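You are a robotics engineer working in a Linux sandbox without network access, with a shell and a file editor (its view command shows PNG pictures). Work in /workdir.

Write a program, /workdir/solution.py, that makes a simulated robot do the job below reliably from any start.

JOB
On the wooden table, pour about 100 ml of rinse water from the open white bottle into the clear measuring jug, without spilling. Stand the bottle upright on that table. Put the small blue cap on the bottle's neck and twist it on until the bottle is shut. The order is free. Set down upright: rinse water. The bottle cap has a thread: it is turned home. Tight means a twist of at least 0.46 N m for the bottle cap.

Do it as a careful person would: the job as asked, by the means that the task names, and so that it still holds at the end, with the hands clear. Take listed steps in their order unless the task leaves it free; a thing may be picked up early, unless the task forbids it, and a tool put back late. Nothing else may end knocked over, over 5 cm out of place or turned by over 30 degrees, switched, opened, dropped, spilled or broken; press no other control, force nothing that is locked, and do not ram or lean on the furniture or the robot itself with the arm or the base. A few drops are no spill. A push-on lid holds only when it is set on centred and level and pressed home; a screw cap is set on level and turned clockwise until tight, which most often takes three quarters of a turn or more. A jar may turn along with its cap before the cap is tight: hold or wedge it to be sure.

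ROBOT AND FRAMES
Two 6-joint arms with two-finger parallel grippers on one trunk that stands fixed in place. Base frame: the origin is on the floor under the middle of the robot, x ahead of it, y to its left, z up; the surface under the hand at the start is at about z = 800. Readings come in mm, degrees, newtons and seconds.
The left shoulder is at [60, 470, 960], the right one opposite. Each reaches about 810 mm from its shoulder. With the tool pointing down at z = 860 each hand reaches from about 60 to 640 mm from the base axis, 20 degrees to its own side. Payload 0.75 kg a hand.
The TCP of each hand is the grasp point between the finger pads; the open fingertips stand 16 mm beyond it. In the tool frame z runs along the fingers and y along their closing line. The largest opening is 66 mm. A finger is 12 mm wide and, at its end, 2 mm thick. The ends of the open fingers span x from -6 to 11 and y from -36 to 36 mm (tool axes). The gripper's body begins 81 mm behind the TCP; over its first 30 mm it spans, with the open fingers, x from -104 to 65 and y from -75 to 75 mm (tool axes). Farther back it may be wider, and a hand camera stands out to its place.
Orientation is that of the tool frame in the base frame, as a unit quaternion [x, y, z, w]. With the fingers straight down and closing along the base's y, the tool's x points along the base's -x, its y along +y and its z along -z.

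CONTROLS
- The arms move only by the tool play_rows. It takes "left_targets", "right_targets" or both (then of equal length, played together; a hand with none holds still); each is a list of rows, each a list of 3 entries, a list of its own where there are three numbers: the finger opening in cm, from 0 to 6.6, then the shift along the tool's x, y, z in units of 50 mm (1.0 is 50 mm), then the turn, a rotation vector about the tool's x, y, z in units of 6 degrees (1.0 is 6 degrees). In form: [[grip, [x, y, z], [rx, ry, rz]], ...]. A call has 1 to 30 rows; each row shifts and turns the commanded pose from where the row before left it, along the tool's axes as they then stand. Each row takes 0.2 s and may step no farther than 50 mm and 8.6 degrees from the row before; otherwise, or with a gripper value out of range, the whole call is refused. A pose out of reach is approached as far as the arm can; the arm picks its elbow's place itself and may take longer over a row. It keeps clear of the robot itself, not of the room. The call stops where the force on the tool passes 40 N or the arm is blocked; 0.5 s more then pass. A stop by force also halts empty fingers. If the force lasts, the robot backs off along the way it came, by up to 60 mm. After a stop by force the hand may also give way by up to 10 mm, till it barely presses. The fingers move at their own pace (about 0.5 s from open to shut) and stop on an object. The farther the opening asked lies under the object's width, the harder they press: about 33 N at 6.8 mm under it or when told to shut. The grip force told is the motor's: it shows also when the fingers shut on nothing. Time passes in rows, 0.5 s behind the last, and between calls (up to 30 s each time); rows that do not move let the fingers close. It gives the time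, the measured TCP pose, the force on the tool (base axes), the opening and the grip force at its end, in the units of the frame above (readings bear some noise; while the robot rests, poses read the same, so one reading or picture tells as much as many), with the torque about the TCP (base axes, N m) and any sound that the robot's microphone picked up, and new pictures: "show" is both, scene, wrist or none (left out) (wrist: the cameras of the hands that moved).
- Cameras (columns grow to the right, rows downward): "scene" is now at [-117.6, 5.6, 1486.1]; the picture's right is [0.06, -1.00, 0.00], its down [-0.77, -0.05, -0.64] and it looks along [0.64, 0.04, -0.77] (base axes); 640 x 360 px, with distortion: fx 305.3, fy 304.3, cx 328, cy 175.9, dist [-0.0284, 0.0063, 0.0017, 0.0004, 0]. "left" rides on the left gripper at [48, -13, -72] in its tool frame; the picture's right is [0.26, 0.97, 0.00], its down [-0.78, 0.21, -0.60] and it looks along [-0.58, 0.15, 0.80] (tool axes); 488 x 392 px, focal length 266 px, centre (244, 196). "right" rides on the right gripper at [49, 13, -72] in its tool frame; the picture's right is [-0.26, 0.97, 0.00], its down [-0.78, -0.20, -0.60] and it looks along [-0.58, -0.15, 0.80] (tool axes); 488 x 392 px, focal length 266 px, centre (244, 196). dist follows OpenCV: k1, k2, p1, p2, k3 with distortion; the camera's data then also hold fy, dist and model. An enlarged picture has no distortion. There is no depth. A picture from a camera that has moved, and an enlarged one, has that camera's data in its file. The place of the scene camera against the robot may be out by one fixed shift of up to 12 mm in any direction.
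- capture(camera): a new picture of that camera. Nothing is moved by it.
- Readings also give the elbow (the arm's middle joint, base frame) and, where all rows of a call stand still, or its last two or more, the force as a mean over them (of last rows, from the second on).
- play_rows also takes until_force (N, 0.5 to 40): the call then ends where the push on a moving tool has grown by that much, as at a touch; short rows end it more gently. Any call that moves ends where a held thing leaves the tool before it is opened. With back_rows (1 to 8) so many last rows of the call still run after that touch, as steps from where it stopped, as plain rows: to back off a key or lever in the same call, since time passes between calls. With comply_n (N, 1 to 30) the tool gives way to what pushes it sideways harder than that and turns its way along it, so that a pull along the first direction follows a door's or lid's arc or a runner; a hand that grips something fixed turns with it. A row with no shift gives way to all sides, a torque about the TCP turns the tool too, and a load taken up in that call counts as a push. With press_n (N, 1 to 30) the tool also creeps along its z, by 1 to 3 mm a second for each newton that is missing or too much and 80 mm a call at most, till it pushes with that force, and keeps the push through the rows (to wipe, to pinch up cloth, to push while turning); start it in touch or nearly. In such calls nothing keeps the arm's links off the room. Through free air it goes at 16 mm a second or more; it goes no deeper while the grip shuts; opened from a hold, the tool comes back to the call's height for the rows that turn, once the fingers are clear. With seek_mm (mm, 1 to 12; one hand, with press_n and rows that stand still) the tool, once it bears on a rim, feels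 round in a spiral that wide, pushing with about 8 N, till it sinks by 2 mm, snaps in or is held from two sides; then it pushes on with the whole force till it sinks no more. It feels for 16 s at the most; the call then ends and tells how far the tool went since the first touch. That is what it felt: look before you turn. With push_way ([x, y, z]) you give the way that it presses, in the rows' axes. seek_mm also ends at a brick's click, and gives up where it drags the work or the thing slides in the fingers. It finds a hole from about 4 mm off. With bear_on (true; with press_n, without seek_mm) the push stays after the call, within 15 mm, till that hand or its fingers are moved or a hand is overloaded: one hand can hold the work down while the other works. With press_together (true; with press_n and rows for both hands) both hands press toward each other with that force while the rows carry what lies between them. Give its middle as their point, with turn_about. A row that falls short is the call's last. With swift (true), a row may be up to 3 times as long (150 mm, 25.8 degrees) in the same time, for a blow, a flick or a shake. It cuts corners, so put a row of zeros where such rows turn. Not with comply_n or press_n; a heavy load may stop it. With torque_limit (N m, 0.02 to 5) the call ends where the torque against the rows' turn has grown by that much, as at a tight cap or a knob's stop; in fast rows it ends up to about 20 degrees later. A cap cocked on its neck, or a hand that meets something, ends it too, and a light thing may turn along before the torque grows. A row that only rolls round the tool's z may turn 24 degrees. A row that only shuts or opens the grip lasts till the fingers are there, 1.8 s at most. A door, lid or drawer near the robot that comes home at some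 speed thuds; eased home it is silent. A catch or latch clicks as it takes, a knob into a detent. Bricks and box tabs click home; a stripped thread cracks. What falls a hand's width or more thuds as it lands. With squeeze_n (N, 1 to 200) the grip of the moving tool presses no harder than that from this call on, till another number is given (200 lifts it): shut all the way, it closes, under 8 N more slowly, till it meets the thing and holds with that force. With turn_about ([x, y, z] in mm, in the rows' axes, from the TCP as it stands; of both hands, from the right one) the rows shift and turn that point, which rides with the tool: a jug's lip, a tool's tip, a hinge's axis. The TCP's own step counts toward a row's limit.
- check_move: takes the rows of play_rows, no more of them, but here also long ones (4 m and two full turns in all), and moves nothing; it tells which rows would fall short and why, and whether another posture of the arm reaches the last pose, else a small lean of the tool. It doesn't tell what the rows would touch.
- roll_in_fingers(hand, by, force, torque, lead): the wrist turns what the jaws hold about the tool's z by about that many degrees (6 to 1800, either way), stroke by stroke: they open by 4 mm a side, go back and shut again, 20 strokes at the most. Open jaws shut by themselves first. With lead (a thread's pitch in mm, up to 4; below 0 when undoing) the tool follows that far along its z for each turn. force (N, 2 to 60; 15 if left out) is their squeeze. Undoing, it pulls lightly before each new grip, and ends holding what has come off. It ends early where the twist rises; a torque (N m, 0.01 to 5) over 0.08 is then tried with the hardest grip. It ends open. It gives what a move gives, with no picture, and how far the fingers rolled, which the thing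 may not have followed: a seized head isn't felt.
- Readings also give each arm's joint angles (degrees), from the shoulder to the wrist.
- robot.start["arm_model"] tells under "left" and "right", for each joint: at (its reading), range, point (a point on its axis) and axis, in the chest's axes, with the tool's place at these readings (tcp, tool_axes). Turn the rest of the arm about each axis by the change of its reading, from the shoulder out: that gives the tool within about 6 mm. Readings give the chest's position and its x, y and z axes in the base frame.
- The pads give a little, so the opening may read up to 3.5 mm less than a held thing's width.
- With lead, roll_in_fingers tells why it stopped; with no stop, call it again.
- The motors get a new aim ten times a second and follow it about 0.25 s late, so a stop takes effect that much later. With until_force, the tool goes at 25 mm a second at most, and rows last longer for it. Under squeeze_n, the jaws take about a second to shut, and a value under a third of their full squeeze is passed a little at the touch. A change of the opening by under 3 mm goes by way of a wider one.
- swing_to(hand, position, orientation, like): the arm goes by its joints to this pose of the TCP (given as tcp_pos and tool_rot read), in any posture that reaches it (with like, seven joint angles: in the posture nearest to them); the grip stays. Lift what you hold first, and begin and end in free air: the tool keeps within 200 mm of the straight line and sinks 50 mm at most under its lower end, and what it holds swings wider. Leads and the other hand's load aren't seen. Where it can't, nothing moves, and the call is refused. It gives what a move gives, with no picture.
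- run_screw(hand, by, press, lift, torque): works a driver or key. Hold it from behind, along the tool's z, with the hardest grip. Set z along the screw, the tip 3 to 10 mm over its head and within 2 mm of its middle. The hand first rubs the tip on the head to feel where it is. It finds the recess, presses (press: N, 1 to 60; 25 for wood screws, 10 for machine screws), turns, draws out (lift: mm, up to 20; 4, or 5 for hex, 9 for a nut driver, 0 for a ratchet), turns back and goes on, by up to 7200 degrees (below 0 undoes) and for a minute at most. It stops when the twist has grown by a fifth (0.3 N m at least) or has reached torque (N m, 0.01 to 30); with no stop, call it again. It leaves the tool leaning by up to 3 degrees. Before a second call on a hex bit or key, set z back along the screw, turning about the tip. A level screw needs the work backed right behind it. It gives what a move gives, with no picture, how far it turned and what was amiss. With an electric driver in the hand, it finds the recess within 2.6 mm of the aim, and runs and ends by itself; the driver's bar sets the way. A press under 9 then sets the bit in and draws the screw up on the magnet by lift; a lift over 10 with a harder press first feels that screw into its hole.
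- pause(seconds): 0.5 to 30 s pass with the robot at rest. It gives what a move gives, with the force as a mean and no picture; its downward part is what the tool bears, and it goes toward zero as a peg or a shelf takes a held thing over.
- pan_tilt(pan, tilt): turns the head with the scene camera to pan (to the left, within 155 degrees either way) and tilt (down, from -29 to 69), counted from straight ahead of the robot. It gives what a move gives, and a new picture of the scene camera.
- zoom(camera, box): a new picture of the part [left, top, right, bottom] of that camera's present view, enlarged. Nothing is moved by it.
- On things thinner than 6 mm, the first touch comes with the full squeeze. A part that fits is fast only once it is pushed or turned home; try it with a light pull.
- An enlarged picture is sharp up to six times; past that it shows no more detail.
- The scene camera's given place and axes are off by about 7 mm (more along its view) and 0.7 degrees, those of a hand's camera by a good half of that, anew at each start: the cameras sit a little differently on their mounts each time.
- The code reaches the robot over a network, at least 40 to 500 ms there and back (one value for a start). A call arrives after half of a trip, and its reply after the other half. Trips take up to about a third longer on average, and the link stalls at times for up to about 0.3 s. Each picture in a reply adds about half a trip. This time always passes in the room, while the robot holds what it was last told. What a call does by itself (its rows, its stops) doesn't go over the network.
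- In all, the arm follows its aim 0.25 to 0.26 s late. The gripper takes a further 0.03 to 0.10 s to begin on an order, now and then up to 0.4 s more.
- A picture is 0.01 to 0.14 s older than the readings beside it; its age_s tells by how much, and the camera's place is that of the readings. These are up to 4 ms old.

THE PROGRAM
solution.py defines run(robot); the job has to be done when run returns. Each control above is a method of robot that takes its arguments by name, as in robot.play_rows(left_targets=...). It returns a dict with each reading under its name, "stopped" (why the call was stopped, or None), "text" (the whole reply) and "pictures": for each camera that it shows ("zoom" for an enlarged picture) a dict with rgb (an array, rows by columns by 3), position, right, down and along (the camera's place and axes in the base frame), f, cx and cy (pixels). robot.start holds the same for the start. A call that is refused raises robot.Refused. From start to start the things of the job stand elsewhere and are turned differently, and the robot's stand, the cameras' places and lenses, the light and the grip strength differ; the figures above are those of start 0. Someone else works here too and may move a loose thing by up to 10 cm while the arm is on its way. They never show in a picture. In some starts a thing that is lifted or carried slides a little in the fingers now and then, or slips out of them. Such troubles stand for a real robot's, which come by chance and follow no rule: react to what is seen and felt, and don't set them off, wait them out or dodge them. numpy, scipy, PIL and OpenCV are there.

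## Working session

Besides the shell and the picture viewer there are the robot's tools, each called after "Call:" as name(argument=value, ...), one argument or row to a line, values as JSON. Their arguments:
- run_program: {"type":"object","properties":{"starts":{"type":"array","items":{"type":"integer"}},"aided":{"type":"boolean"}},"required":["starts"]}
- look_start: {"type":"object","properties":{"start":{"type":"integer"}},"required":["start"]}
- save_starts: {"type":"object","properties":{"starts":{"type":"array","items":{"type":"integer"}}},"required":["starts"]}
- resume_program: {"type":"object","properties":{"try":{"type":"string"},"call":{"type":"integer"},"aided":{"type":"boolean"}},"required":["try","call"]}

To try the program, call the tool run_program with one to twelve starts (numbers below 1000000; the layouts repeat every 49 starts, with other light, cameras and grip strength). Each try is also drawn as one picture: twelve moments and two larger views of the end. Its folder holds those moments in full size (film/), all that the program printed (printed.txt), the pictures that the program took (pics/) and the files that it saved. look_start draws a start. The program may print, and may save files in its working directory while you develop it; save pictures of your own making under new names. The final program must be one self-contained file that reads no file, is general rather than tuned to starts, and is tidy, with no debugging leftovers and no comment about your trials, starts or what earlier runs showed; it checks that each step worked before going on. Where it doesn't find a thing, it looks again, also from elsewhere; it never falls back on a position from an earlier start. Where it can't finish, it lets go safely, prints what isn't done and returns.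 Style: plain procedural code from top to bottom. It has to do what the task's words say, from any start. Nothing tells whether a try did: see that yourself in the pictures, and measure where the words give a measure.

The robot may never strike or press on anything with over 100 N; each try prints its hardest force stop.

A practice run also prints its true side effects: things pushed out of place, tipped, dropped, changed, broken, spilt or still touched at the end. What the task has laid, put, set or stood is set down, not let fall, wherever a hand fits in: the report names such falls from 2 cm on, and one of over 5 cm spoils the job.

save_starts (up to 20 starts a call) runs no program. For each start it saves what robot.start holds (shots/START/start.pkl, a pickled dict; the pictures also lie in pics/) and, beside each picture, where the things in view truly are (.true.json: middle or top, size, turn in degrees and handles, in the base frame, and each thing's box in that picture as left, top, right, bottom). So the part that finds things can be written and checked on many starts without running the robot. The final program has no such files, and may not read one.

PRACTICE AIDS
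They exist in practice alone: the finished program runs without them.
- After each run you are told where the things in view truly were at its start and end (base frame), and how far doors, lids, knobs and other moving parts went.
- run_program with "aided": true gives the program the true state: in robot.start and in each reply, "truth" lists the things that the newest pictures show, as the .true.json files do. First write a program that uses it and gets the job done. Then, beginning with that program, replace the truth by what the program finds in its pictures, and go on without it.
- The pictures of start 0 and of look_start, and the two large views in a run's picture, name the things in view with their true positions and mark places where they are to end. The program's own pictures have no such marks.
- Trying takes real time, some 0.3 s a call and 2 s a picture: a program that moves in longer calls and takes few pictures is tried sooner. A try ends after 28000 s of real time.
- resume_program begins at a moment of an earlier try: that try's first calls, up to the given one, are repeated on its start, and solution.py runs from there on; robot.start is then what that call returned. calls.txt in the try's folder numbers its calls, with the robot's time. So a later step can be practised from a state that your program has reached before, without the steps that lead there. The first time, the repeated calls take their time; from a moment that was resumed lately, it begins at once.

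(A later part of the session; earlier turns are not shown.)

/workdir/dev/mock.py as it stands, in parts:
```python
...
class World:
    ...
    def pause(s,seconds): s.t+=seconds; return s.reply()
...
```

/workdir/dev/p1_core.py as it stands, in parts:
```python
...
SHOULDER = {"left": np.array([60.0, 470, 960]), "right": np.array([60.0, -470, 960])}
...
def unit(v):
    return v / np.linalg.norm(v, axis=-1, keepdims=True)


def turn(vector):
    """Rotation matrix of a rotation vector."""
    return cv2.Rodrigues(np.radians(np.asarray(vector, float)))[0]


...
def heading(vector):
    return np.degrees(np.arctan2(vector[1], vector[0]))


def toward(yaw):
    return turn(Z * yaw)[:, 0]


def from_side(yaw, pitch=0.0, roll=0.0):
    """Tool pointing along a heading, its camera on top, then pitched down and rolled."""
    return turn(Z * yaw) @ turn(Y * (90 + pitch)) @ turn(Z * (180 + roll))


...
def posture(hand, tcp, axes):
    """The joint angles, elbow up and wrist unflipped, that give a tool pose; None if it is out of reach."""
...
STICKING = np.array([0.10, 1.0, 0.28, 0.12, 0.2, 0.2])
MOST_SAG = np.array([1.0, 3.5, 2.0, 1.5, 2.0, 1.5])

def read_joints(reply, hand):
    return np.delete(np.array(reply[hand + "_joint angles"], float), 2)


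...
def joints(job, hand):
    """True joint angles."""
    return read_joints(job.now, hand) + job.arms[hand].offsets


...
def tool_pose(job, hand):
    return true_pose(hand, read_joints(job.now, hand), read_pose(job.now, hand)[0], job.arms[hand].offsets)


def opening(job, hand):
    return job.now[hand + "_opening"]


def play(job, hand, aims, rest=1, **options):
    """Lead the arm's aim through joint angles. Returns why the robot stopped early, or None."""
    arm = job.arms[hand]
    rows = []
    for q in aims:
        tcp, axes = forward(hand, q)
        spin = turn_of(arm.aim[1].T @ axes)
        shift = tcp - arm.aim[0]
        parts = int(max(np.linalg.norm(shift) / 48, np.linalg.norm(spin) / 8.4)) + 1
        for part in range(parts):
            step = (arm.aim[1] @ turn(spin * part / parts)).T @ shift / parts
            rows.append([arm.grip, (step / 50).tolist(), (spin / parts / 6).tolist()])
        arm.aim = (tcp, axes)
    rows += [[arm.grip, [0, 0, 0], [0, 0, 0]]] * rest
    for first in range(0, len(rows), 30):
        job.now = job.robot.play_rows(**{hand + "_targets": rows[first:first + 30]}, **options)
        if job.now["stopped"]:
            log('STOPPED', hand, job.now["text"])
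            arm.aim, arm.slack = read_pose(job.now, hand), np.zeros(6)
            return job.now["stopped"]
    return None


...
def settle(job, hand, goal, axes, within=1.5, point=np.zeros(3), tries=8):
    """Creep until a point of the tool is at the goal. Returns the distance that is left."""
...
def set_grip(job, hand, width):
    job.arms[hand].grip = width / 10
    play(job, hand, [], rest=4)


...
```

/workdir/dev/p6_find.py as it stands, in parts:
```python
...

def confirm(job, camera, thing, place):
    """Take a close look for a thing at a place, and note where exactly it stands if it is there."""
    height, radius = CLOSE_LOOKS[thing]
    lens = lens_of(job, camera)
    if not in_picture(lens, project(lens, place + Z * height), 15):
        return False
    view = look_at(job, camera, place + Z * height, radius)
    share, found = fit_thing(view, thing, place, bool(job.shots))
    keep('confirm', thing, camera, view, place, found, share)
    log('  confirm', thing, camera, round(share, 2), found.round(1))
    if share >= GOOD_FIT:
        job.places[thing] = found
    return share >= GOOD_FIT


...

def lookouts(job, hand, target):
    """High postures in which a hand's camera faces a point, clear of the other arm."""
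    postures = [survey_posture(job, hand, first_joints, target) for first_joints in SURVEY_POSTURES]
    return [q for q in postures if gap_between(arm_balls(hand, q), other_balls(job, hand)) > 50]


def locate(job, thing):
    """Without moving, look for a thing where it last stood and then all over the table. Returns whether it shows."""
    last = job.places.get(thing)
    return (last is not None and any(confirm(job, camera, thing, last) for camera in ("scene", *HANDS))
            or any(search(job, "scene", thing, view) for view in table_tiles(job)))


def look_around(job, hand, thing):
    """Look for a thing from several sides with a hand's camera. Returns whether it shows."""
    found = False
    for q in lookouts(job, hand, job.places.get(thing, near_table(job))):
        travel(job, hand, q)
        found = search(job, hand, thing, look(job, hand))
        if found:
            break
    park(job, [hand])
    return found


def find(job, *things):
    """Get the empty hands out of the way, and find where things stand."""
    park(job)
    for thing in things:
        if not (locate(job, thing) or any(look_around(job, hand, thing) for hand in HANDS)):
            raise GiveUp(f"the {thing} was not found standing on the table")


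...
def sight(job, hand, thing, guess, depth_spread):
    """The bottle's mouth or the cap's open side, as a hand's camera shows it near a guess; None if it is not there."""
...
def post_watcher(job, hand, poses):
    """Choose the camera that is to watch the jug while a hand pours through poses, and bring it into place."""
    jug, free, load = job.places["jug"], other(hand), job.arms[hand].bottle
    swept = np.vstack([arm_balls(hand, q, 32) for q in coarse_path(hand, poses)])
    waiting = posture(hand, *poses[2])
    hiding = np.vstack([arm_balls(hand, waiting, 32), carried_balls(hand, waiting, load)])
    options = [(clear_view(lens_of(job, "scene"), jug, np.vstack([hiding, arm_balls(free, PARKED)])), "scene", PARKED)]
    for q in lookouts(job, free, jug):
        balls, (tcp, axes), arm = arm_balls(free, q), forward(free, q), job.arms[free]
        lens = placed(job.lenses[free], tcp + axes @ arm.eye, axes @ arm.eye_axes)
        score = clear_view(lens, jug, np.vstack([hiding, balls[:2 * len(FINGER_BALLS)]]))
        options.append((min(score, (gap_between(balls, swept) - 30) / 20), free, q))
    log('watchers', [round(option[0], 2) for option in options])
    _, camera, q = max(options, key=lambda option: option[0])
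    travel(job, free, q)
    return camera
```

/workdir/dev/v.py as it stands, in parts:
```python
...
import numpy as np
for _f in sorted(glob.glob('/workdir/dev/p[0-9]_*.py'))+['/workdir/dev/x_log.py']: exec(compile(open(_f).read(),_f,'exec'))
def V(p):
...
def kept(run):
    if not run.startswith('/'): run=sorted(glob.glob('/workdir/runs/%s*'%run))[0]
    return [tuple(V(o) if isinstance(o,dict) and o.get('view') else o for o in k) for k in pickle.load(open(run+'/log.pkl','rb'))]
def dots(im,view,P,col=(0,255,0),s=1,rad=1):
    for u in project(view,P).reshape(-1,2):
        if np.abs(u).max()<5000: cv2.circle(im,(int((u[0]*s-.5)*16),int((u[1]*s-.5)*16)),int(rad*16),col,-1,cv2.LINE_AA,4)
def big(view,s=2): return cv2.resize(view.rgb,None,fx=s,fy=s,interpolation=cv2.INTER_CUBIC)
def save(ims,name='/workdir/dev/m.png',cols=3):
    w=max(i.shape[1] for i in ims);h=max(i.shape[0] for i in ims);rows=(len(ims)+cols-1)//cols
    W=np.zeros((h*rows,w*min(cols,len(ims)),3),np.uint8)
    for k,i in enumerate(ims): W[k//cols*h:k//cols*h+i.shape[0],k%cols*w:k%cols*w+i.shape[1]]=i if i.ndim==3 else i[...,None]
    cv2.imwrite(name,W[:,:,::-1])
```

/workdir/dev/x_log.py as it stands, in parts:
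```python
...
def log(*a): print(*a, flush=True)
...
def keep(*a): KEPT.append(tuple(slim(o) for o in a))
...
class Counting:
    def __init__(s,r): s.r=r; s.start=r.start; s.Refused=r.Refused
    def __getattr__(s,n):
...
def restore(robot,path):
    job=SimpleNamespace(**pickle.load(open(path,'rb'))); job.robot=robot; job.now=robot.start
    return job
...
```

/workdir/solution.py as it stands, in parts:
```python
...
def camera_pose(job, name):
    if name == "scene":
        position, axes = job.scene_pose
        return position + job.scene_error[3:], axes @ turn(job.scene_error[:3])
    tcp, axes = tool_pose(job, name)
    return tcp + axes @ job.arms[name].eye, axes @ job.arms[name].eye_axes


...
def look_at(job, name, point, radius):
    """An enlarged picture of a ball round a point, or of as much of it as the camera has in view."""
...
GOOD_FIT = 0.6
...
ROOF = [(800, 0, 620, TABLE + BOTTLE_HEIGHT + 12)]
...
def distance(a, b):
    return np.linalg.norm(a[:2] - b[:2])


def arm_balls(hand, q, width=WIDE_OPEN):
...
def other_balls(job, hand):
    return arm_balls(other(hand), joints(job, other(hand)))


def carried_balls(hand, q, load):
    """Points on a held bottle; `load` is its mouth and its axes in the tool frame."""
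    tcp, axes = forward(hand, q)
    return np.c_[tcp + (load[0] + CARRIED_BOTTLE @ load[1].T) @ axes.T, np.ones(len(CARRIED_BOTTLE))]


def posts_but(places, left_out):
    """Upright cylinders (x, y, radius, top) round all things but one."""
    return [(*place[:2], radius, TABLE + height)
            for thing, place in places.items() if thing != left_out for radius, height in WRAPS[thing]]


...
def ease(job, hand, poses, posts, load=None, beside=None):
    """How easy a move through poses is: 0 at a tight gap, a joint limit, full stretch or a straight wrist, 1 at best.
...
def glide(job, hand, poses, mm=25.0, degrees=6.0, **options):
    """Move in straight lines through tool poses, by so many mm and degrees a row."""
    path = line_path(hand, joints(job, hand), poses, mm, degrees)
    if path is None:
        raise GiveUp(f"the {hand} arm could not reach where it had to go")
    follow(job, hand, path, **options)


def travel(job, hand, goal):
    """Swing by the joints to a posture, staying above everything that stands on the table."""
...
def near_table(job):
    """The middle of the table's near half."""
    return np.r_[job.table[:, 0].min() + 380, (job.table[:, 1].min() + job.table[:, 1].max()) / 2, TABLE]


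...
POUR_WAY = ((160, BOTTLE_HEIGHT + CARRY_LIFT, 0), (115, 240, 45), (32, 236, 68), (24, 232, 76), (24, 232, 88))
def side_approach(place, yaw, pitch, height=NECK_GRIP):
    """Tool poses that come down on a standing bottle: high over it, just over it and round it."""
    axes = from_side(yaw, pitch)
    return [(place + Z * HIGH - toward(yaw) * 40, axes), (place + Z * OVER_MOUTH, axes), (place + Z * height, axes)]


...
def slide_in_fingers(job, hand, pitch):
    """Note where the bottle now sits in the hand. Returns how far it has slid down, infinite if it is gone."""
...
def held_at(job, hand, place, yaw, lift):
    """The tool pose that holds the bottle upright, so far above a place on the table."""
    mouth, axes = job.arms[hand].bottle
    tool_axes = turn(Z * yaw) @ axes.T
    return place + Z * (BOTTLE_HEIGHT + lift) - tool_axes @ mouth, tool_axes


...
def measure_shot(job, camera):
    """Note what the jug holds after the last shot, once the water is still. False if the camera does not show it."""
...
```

View /workdir/dev/m.png

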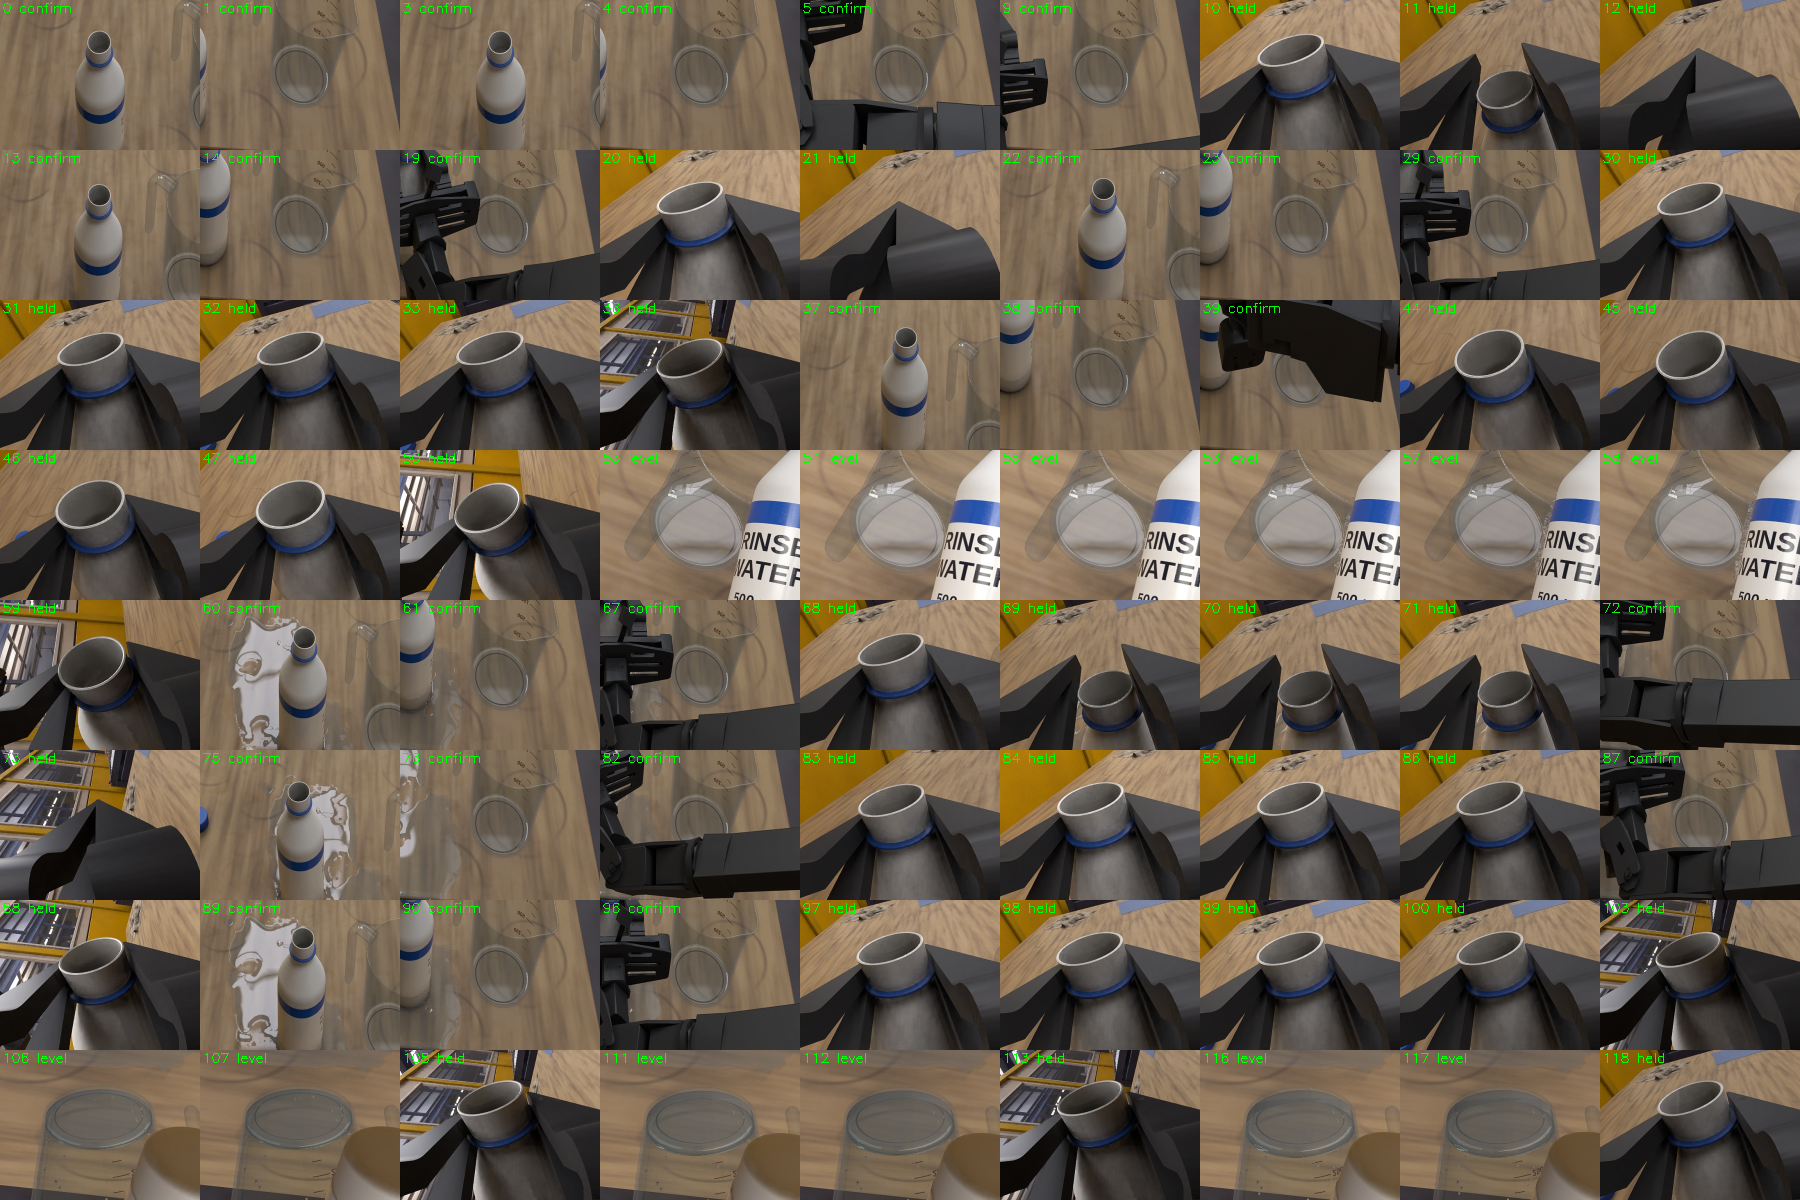

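```bash
cd /workdir/runs; grep -E "in hand|gripped|stopped in|SOUND" 030_start18/printed.txt | cut -c1-110 | sed 's/in hand right//' | awk '/gripped/{printf "\n%s",$0; next} /stopped in/{printf " STOP(%s)",$8; next} {printf " |%s s%s o%s t%s",$1,$(NF-3),$(NF-1),$NF}'; echo; grep -c . 030_start18/printed.txt; sed -n '120,175p' 030_start3/printed.txt | cut -c1-200 | grep -vE "^(left|right|chest|head)"
```

```text
cap gripped 36.7 206.2 |cap s[-0.3 o36.7 t209.2
gripped right 30.2 28.8 246.8 |1.0 s0.3 o30.2 t246.8 STOP(force) STOP(force) |1.0 s1.7 o30.2 t259.0 STOP(force) |0.97 s2.3 o30.2 t260.9 |0.97 s2.6 o30.2 t265.1 STOP(force)
gripped right 30.0 28.4 325.4 |1.0 s-1.0 o30.0 t325.4 |0.0 s-1.0 o0.0 t330.5
gripped right 29.8 29.5 372.3 |1.0 s0.4 o29.8 t372.3 STOP(held) |0.0 s0.4 o0.1 t377.7
gripped right 30.3 28.7 419.4 |1.0 s-0.6 o30.3 t419.4 |1.0 s-0.1 o30.3 t424.6 |1.0 s0.0 o30.3 t426.4 |1.0 s0.1 o30.3 t430.8
gripped right 30.1 28.8 488.4 |0.94 s0.0 o30.1 t488.4 |1.0 s0.5 o30.1 t493.6 |1.0 s0.5 o30.1 t495.4 |1.0 s0.5 o30.1 t499.6
gripped right 30.7 29.1 557.6 |1.0 s-1.0 o30.7 t557.6 |1.0 s-0.5 o30.8 t562.7 |1.0 s-0.5 o30.8 t564.6 |1.0 s-0.5 o30.7 t568.9
gripped right 30.2 28.7 626.4 |1.0 s-1.8 o30.2 t626.4 |0.97 s-0.9 o30.2 t631.5 |1.0 s-0.8 o30.2 t633.3 |1.0 s-0.7 o30.2 t637.6
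gripped right 30.2 29.4 695.6 |1.0 s0.4 o30.2 t695.6 |1.0 s0.9 o30.2 t700.8 |1.0 s1.0 o30.2 t702.6 |0.97 s1.1 o30.2 t706.9
gripped right 30.0 29.1 763.1 |1.0 s0.3 o30.0 t763.1 |0.0 s0.3 o0.0 t768.3
gripped right 30.2 28.9 810.6 |1.0 s0.4 o30.2 t810.6 |1.0 s0.7 o30.2 t815.8 |1.0 s0.7 o30.2 t817.7 |1.0 s0.7 o30.2 t821.9
gripped right 30.6 29.7 879.9 |1.0 s-1.1 o30.6 t879.9 |1.0 s-0.4 o30.6 t885.1 |1.0 s-0.2 o30.6 t886.9 |1.0 s-0.3 o30.6 t891.2
gripped right 29.8 29.2 956.3 |1.0 s0.2 o29.8 t956.3 |1.0 s0.8 o29.8 t961.4 |1.0 s0.9 o29.8 t963.3 |1.0 s1.0 o29.8 t967.5
490
  cap in hand 0.85 [-0.4 -0.8 19.8] lean [ 0.7 -0.4] pivot [ 0.1 -1. ] 36.1 381.8
  travel left [ 50.  35.  40.  -0. 105. 158.] [10]
  cap in hand 0.67 [ 0.5 -0.7 18.8] lean [-3.3 -1.9] pivot [0.2 3.6] 36.1 389.9
  settled left 0 [ 0.8  0.2 -1.2 -0.1  0.  -0.3] [ 0.19  0.41 -1.65 -0.22  0.96 -0.13]
  cap in hand 0.78 [ 0.2 -0.7 19.2] lean [7.7 2.8] pivot [-0.2 -0.1] 36.1 392.6
  neck 0.98 [389.2  78.3 990.2] cap-neck [-3.8 -2.8 12.6]
  settled left 7 [ 0.9  0.9  2.6 -0.4 -0.3 -0.1] [-0.03 -1.1   0.89 -0.27 -0.49 -0.16]
  cap in hand 0.76 [-0.3 -0.6 19.7] lean [8.7 3.5] pivot [-0.4 -1. ] 36.1 401.9
  neck 0.98 [388.8  78.5 990.2] cap-neck [-0.4 -2.   2. ]
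STOPPED left clock: 404.3
stops so far: 1, the hardest at 40 N
stopped in row 1 (left hand): the force on the tool passed its limit at 40 N (the readings are from after the stop); the commanded pose is now the measured one
  settled left 7 [ 1.3 -0.4 -3.4  0.   0.5  0.1] [-0.08 -0.41 -0.5   0.17  0.22 -0.02]
  cap in hand 0.81 [-0.4 -0.6 19.8] lean [8.4 2.9] pivot [-0.6 -1.1] 36.1 410.3
  neck 1.0 [389.2  78.4 990.6] cap-neck [-1.3 -0.9  7.9]
  cap in hand 0.65 [ 0.3 -0.9 19.3] lean [-0.1  0.1] pivot [0.2 0.4] 36.1 415.9
seated? [ 0.4  0.  -9.2] [-0.1  0.1] 415.9
CHECKPOINT seated call 233 clock 415.9 cpu 95 wall 1116
  twist 12.0 0.05 [-0.25, 0.3, 0.01] 36.1 44.3 [ 389.9   79.3 1000.5] 959.2 
  twist 24.0 0.09 [-0.26, 0.23, 0.06] 36.1 44.3 [ 390.    79.3 1000.3] 958.9 
  twist 36.0 0.07 [-0.27, 0.13, -0.01] 36.1 44.3 [ 389.8   79.4 1000.2] 958.9 
  twist 48.0 0.1 [-0.19, 0.1, -0.05] 36.1 44.3 [ 389.6   79.6 1000.1] 959.0 
  twist 60.0 0.09 [-0.22, 0.07, -0.01] 36.1 44.3 [ 389.5   79.7 1000.1] 959.3 
  twist 72.0 0.09 [-0.19, 0.21, -0.02] 36.1 44.3 [ 389.7   79.9 1000. ] 959.3 
  twist 84.0 0.09 [-0.15, 0.06, -0.01] 36.1 44.3 [389.6  80.2 999.9] 959.4 
  twist 96.0 0.1 [-0.14, 0.08, -0.04] 36.1 44.3 [390.1  80.5 999.8] 959.3 
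  twist 108.0 0.07 [-0.17, 0.08, 0.01] 36.1 44.3 [390.3  80.7 999.7] 959.3 
  twist 120.0 0.07 [-0.11, 0.14, 0.02] 36.1 44.3 [390.6  81.  999.7] 959.4 
  twist 132.0 0.1 [-0.1, 0.07, 0.03] 36.1 44.3 [390.6  81.2 999.6] 959.3 
  twist 144.0 0.1 [-0.04, 0.14, 0.01] 36.1 44.3 [390.9  81.5 999.5] 959.4 
  twist 156.0 0.07 [-0.05, 0.14, 0.04] 36.1 44.3 [391.   82.  999.3] 959.4 
  twist 168.0 0.03 [-0.06, 0.14, 0.02] 36.1 44.3 [391.4  82.1 999.2] 959.4 
  twist 180.0 0.06 [0.0, 0.22, 0.02] 36.1 44.3 [391.9  82.1 999.3] 959.4 
  twist 192.0 0.1 [0.04, 0.22, -0.08] 36.1 44.3 [392.2  82.1 999.2] 959.4 
  twist 204.0 0.06 [0.05, 0.13, -0.07] 36.1 44.3 [392.4  82.1 999.1] 959.4 
  twist 216.0 0.07 [0.05, 0.11, -0.05] 36.1 44.3 [392.4  82.2 999. ] 959.6 
```

```bash
cd /workdir/dev; python3 - <<'EOF'
s=open('x_log.py').read()
s=s.replace("""            return r
""","""            p=[l for l in r.get('text','').split('\\n') if l.startswith('hardest press')]
            if p and p!=s.press: s.press=p; log('PRESS',p,r.get('clock'),CALLS[0],r.get('left_joint angles'),r.get('right_joint angles'))
            return r
""").replace("s.Refused=r.Refused","s.Refused=r.Refused; s.press=None")
open('x_log.py','w').write(s)
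s=open('p1_core.py').read()
s=s.replace("""log('STOPPED', hand, job.now["text"])""","""log('STOPPED', hand, job.now["stopped"][:90], job.now["clock"], job.now[hand + '_contact_force'], read_joints(job.now, hand))""")
open('p1_core.py','w').write(s)
EOF
cat > e21.py <<'EOF'


def experiment(robot):
    job=restore(robot,'/workdir/runs/030_start3/calibrated.pkl'); h='right'; arm=job.arms[h]
    cam=camera_pose(job,'scene')[0]; tcp=np.array([330.,-20,1120])
    y=-unit(cam-tcp); z=unit(np.cross(y,Z)); z*=np.sign(z[1]); R=np.array([np.cross(y,z),y,z]).T
    q=posture(h,tcp,R); print(q)
    travel(job,h,q); set_grip(job,h,32); play(job,h,[],rest=3)
    p,R=tool_pose(job,h)
    keep('finger',look_at(job,'scene',p-R[:,2]*20,45),p,R)
    keep('finger',look_at(job,'scene',p-R[:,2]*60,120),p,R)
    z=-unit(cam-tcp); 
    R=R@turn(Z*90); q=posture(h,tcp,R); print(q)
    if abs(q[5])>170: R=R@turn(Z*180); q=posture(h,tcp,R)
    travel(job,h,q); play(job,h,[],rest=3); p,R=tool_pose(job,h)
    keep('finger',look_at(job,'scene',p-R[:,2]*20,45),p,R)
EOF
cat p[1-9]_*.py x_log.py e21.py > ../solution.py
```

```text
(no output)
```

Call:
resume_program(
  try="runs/030_start3",
  call=57,
)

```text
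start 3: the program ran to its end; ended at 188 s after 9 calls; force stops 0; side effects: none; picture: runs/032_start3/film.png
truly, at the start (base frame, mm): rinse water bottle middle [418.0, -10.0, 894.0], turned 25.0 degrees; measuring jug middle [433.0, -254.0, 872.0], turned 154.0 degrees; ring stand top [900.0, 50.0, 800.0], turned -90.0 degrees; bottle cap middle [470.0, 180.0, 808.0], turned -90.0 degrees
truly, at the end (base frame, mm): rinse water bottle middle [418.0, -10.0, 894.0], turned 25.0 degrees; measuring jug middle [433.0, -254.0, 872.0], turned 154.0 degrees; ring stand top [900.0, 50.0, 800.0], turned -90.0 degrees; bottle cap middle [470.0, 180.0, 808.0], turned -90.0 degrees
[ 44.05929103   5.99763737 110.12509174 115.4493693   48.7727581   95.14202153]
  travel right [ 44.   6. 110. 115.  49.  95.] [10]
[  43.47439155    6.37006081  109.01500616  112.42498975   49.70056102 -172.25053971]
  travel right [ 43.   6. 109. 112.  50.   8.] [8, 9]
cpu 2 wall 145 calls 9
```

```bash
cd /workdir/dev; cat > t31.py <<'EOF'
from v import *
K=kept('032_start3'); ims=[]
for n,(t,v,p,R) in enumerate(K):
    v.rgb=(255*(v.rgb/255.)**.55).astype(np.uint8)
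    im=big(v,1.5)
    if n<2: P=[p+R@[x,-16,z] for x in range(-20,21,10) for z in range(-60,21,10)]
    else: P=[p+R@[0,y,z] for y in (-36,-26,-16,0,16,26,36) for z in range(-60,21,10)]
    dots(im,v,np.array(P),s=1.5,rad=1.5); dots(im,v,p+R@[0,-16*(n<2),0],(255,0,0),1.5,3); ims.append(im)
save(ims,cols=2)
EOF
python3 t31.py
```

```text
(no output)
```

View /workdir/dev/m.png

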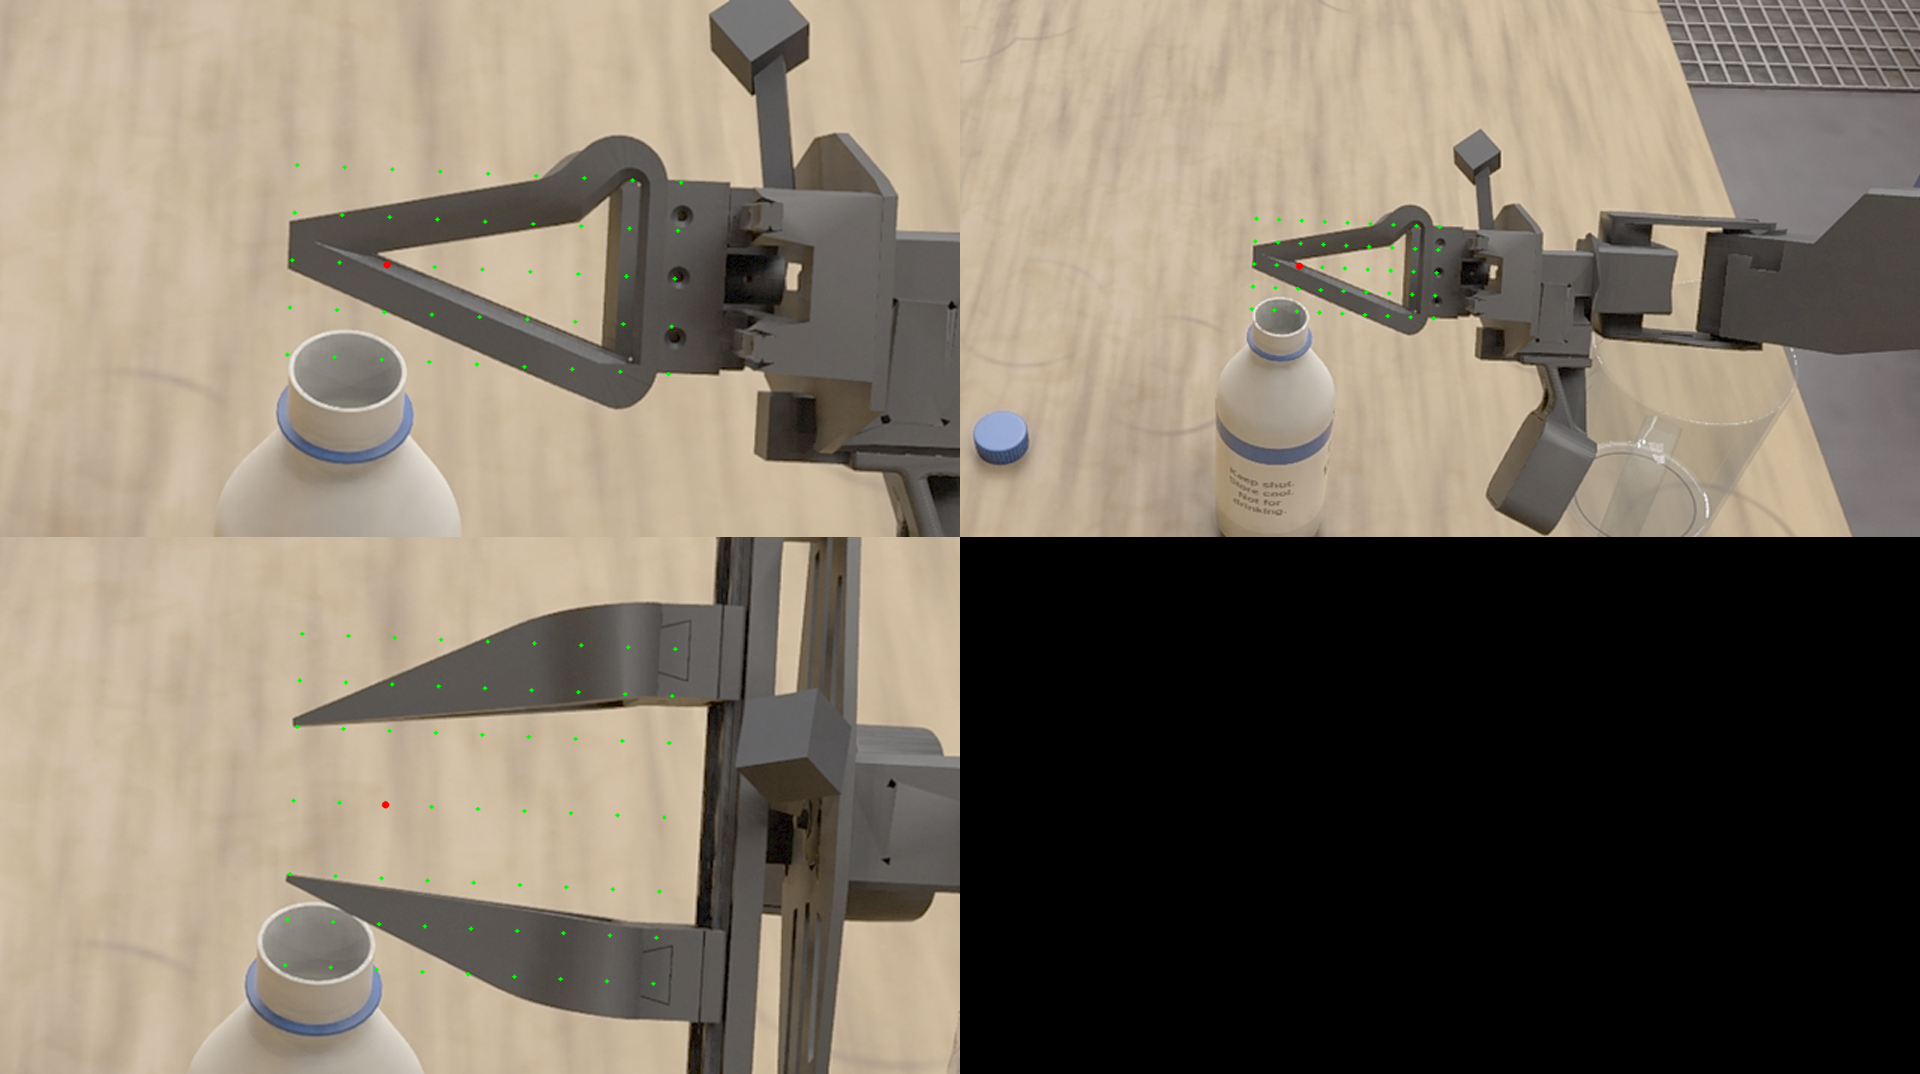

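```bash
cd /workdir/dev
python3 - <<'EOF'
def sub(f,a,b,n=1):
    s=open(f).read(); assert s.count(a)>=1,(f,a); open(f,'w').write(s.replace(a,b) if n==0 else s.replace(a,b,n))
s=open('p6_find.py').read()
a=s.index('def lookouts'); b=s.index('def locate')
s=s[:a]+'''def lookouts(job, hand, target):
    """High postures, clear of the other arm, in which a hand's camera sees a point over its fingers."""
    postures = []
    for reach, slope in ((450, 50), (550, 38), (600, 52), (700, 29), (750, 42)):
        for yaw in heading(target - SHOULDER[hand]) + np.array([0, 40, -40, 20, -20, 60, -60]):
            axes = from_side(yaw, slope - 14)
            tcp = target - from_side(yaw, slope)[:, 2] * reach - axes @ job.arms[hand].eye
            if ease(job, hand, [(tcp, axes)], ROOF, beside=other_balls(job, hand)) > 0.3:
                postures.append(posture(hand, tcp, axes))
    return postures


'''+s[b:]
open('p6_find.py','w').write(s)
sub('p6_find.py','for q in lookouts(job, hand, job.places.get(thing, near_table(job))):','for q in lookouts(job, hand, job.places.get(thing, near_table(job)))[:5]:')
sub('p6_find.py','''    waiting = posture(hand, *poses[2])
    hiding = np.vstack([arm_balls(hand, waiting, 32), carried_balls(hand, waiting, load)])
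''','''    waiting = posture(hand, *poses[2])
    hiding = np.vstack([arm_balls(hand, waiting, 32), carried_balls(hand, waiting, load)])
''')
sub('p6_find.py','''def confirm(job, camera, thing, place):
    """Take a close look for a thing at a place, and note where exactly it stands if it is there."""''','''def confirm(job, camera, thing, place):
    """Take a close look for a thing at a place, and note where exactly it stands if it is there.

    Less of it has to show if that is just where it last stood.
    """''')
sub('p6_find.py','''        job.places[thing] = found
    return share >= GOOD_FIT
''','''        job.places[thing] = found
    return share >= GOOD_FIT or share > 0.4 and thing in job.places and distance(found, job.places[thing]) < 2.5
''')
sub('p1_core.py','MOST_SAG = np.array([1.0, 3.5, 2.0, 1.5, 2.0, 1.5])','MOST_SAG = np.array([1.0, 3.5, 2.0, 2.5, 2.5, 3.0])')
EOF
cat > e22.py <<'EOF'


def experiment(robot):
    global POUR_WAY
    job=restore(robot,'/workdir/runs/030_start3/calibrated.pkl'); h='right'; arm=job.arms[h]
    find(job,'bottle','jug','cap'); jug=job.places['jug']
    yaw=20; axes=from_side(yaw); fw=toward(yaw)
    travel(job,h,posture(h,*side_approach(job.places['bottle'],yaw,0)[0]))
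    mouth=job.places['bottle']+Z*188
    for level,within in ((216,3),(175,1.5)):
        goal=mouth+Z*(level-188)-fw*D; glide(job,h,[(goal,axes)],mm=15); settle(job,h,goal,axes,within); mouth=sight(job,h,'bottle',mouth,3)
    settle(job,h,mouth+Z*(H-188)-fw*D,axes,.8); set_grip(job,h,0); print('opening',opening(job,h))
    p,R=tool_pose(job,h); arm.bottle=R.T@(mouth-p),axes.T; print('mouth in hand',arm.bottle[0])
    slide_in_fingers(job,h,0); start=np.r_[mouth[:2],mouth[2]-188]
    for _ in range(2): glide(job,h,[held_at(job,h,start,yaw,30)],mm=8)
    sense=-1; yaw=YAW; way=toward(yaw+(90-PHI)*sense)
    def pose(back,height,tilt):
        a=turn(np.cross(Z,way)*tilt)@turn(Z*yaw)@arm.bottle[1].T
        return jug+Z*height-way*back-a@arm.bottle[0],a
    top=232-PHI
    W=[(160,218,0),(115,max(top+8,225),45),(32,top+4,68)]
    poses=[pose(*w) for w in W]
    print('ease',ease(job,h,poses+[pose(24,top,85)],posts_but(job.places,'bottle'),arm.bottle))
    glide(job,h,poses[:1],mm=18,degrees=5); slide_in_fingers(job,h,0)
    w=post_watcher(job,h,poses+[pose(24,top,85)]); print(w)
    glide(job,h,poses[1:],mm=15,degrees=4); settle(job,h,*poses[2],2.5,tries=3)
    def snap():
        p,R=tool_pose(job,h); m=p+R@arm.bottle[0]
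        keep('x',look_at(job,w,m-way*60-Z*50,150)); keep('x',look_at(job,h,m,45)); keep('x',look_at(job,'scene',m-way*60-Z*50,130))
    slide_in_fingers(job,h,0); snap()
    for T in TILTS:
        job.shots.append(SimpleNamespace(tilt=T,ml=None))
        glide(job,h,[pose(24,top,T)],mm=4,degrees=2); print('tilt',np.degrees(np.arccos((tool_pose(job,h)[1]@arm.bottle[1])[2,2])),job.now['clock'],opening(job,h))
        snap(); job.now=robot.pause(seconds=1); print(job.now['clock'])
        glide(job,h,poses[2:],mm=8,degrees=4); measure_shot(job,w)
    slide_in_fingers(job,h,0); snap()
    glide(job,h,poses[1::-1],mm=15,degrees=5); slide_in_fingers(job,h,0)
    keep('x',look_at(job,'scene',jug-way*80+Z*60,170));keep('x',look_at(job,w,jug-way*80+Z*60,170))
EOF
cat > ex.sh <<'EOF'
#!/bin/bash
cd /workdir/dev; f=$1; shift; cat p[1-9]_*.py x_log.py $f > ../solution.py; echo "$@" >> ../solution.py; python3 -m py_compile ../solution.py
EOF
chmod +x ex.sh; ./ex.sh e22.py "D,H,PHI,YAW,TILTS=0,179,25,5,[81.5]"
cat > tx.py <<'EOF'
from v import *
ims=[]
for r in sys.argv[1:]:
    ims+=[cv2.resize(k[1].rgb,(488,int(488*k[1].size[1]/k[1].size[0])),interpolation=cv2.INTER_AREA) for k in kept(r) if k[0]=='x']
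save(ims,cols=3 if len(ims)<13 else 4)
EOF
```

```text
(no output)
```

Call:
resume_program(
  try="runs/030_start3",
  call=57,
)

```text
start 3: the program ran to its end; ended at 236 s after 55 calls; force stops 0; side effects: water bottle is still touched; picture: runs/033_start3/film.png
truly, at the start (base frame, mm): rinse water bottle middle [418.0, -10.0, 894.0], turned 25.0 degrees; measuring jug middle [433.0, -254.0, 872.0], turned 154.0 degrees; ring stand top [900.0, 50.0, 800.0], turned -90.0 degrees; bottle cap middle [470.0, 180.0, 808.0], turned -90.0 degrees
truly, at the end (base frame, mm): rinse water bottle middle [368.0, -121.0, 923.0], turned 30.0 degrees; measuring jug middle [433.0, -254.0, 872.0], turned 154.0 degrees; ring stand top [900.0, 50.0, 800.0], turned -90.0 degrees; bottle cap middle [470.0, 180.0, 808.0], turned -90.0 degrees
  confirm bottle scene 0.94 [418.2  -9.5 800. ]
  confirm jug scene 0.99 [ 445.6 -261.4  800. ]
  confirm cap scene 0.9 [468.3 183.2 800. ]
  travel right [  71.   13.  100. -107.   54.  -62.] [10]
  settled right 0 [ 0.4  0.8  0.6 -0.  -0.5  0. ] [-0.07 -0.43 -0.17 -0.17  0.21 -0.17]
  sight bottle right 1.0 [415.3 -11.7 993. ] [-2.9 -2.1  5. ]
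  settled right 1 [-0.   0.8  0.2  0.2  0.1 -0. ] [ 0.04 -0.57 -0.04  0.03 -0.05 -0.03]
  sight bottle right 0.95 [415.5 -11.8 993.2] [ 0.2 -0.1  0.2]
  settled right 5 [-0.3 -0.4  0.4 -0.3 -0.1  0. ] [ 0.1  -0.63  0.17 -0.14 -0.22 -0.09]
opening 28.6
mouth in hand [9.7677284  0.68085377 0.10114609]
  in hand right 0.93 [ 0.1  1.3 -1.3  0.1 -0.1] slide 8.6 opening 28.6 196.7
ease -0.41380464645921283
  in hand right 0.93 [ 0.2  0.2 -0.4  0.  -0.1] slide 9.0 opening 28.6 203.3
watchers [-1.38, -0.34, -0.29, -0.26, -0.79, -0.41, 0.89, 0.14, -0.49, -0.03]
  travel left [124.  46.  45. -75. 101. -86.] [10]
left
  settled right 1 [ 0.4  0.8  0.6 -0.  -0.2  0.1] [ 0.06 -0.67 -0.5   0.11  0.42  1.68]
  in hand right 0.9 [ 0.2  0.5 -0.8  0.2 -0.1] slide 9.7 opening 28.9 218.1
tilt 81.85922735426355 221.3 28.9
223.3
  level left 0.62 [ 452.6 -261.6  800. ] 42.6 0.1 227.3
  level left 0.68 [ 452.3 -261.8  800. ] 43.4 0.101 229.8
SHOT [namespace(tilt=81.5, ml=42.9975)]
  in hand right 0.9 [-0.1 -0.1  0.   0.   0.1] slide 9.7 opening 28.9 229.8
  in hand right 0.93 [ 0.  -0.1 -0.1 -0.  -0. ] slide 9.8 opening 28.9 235.5
cpu 8 wall 261 calls 55
```

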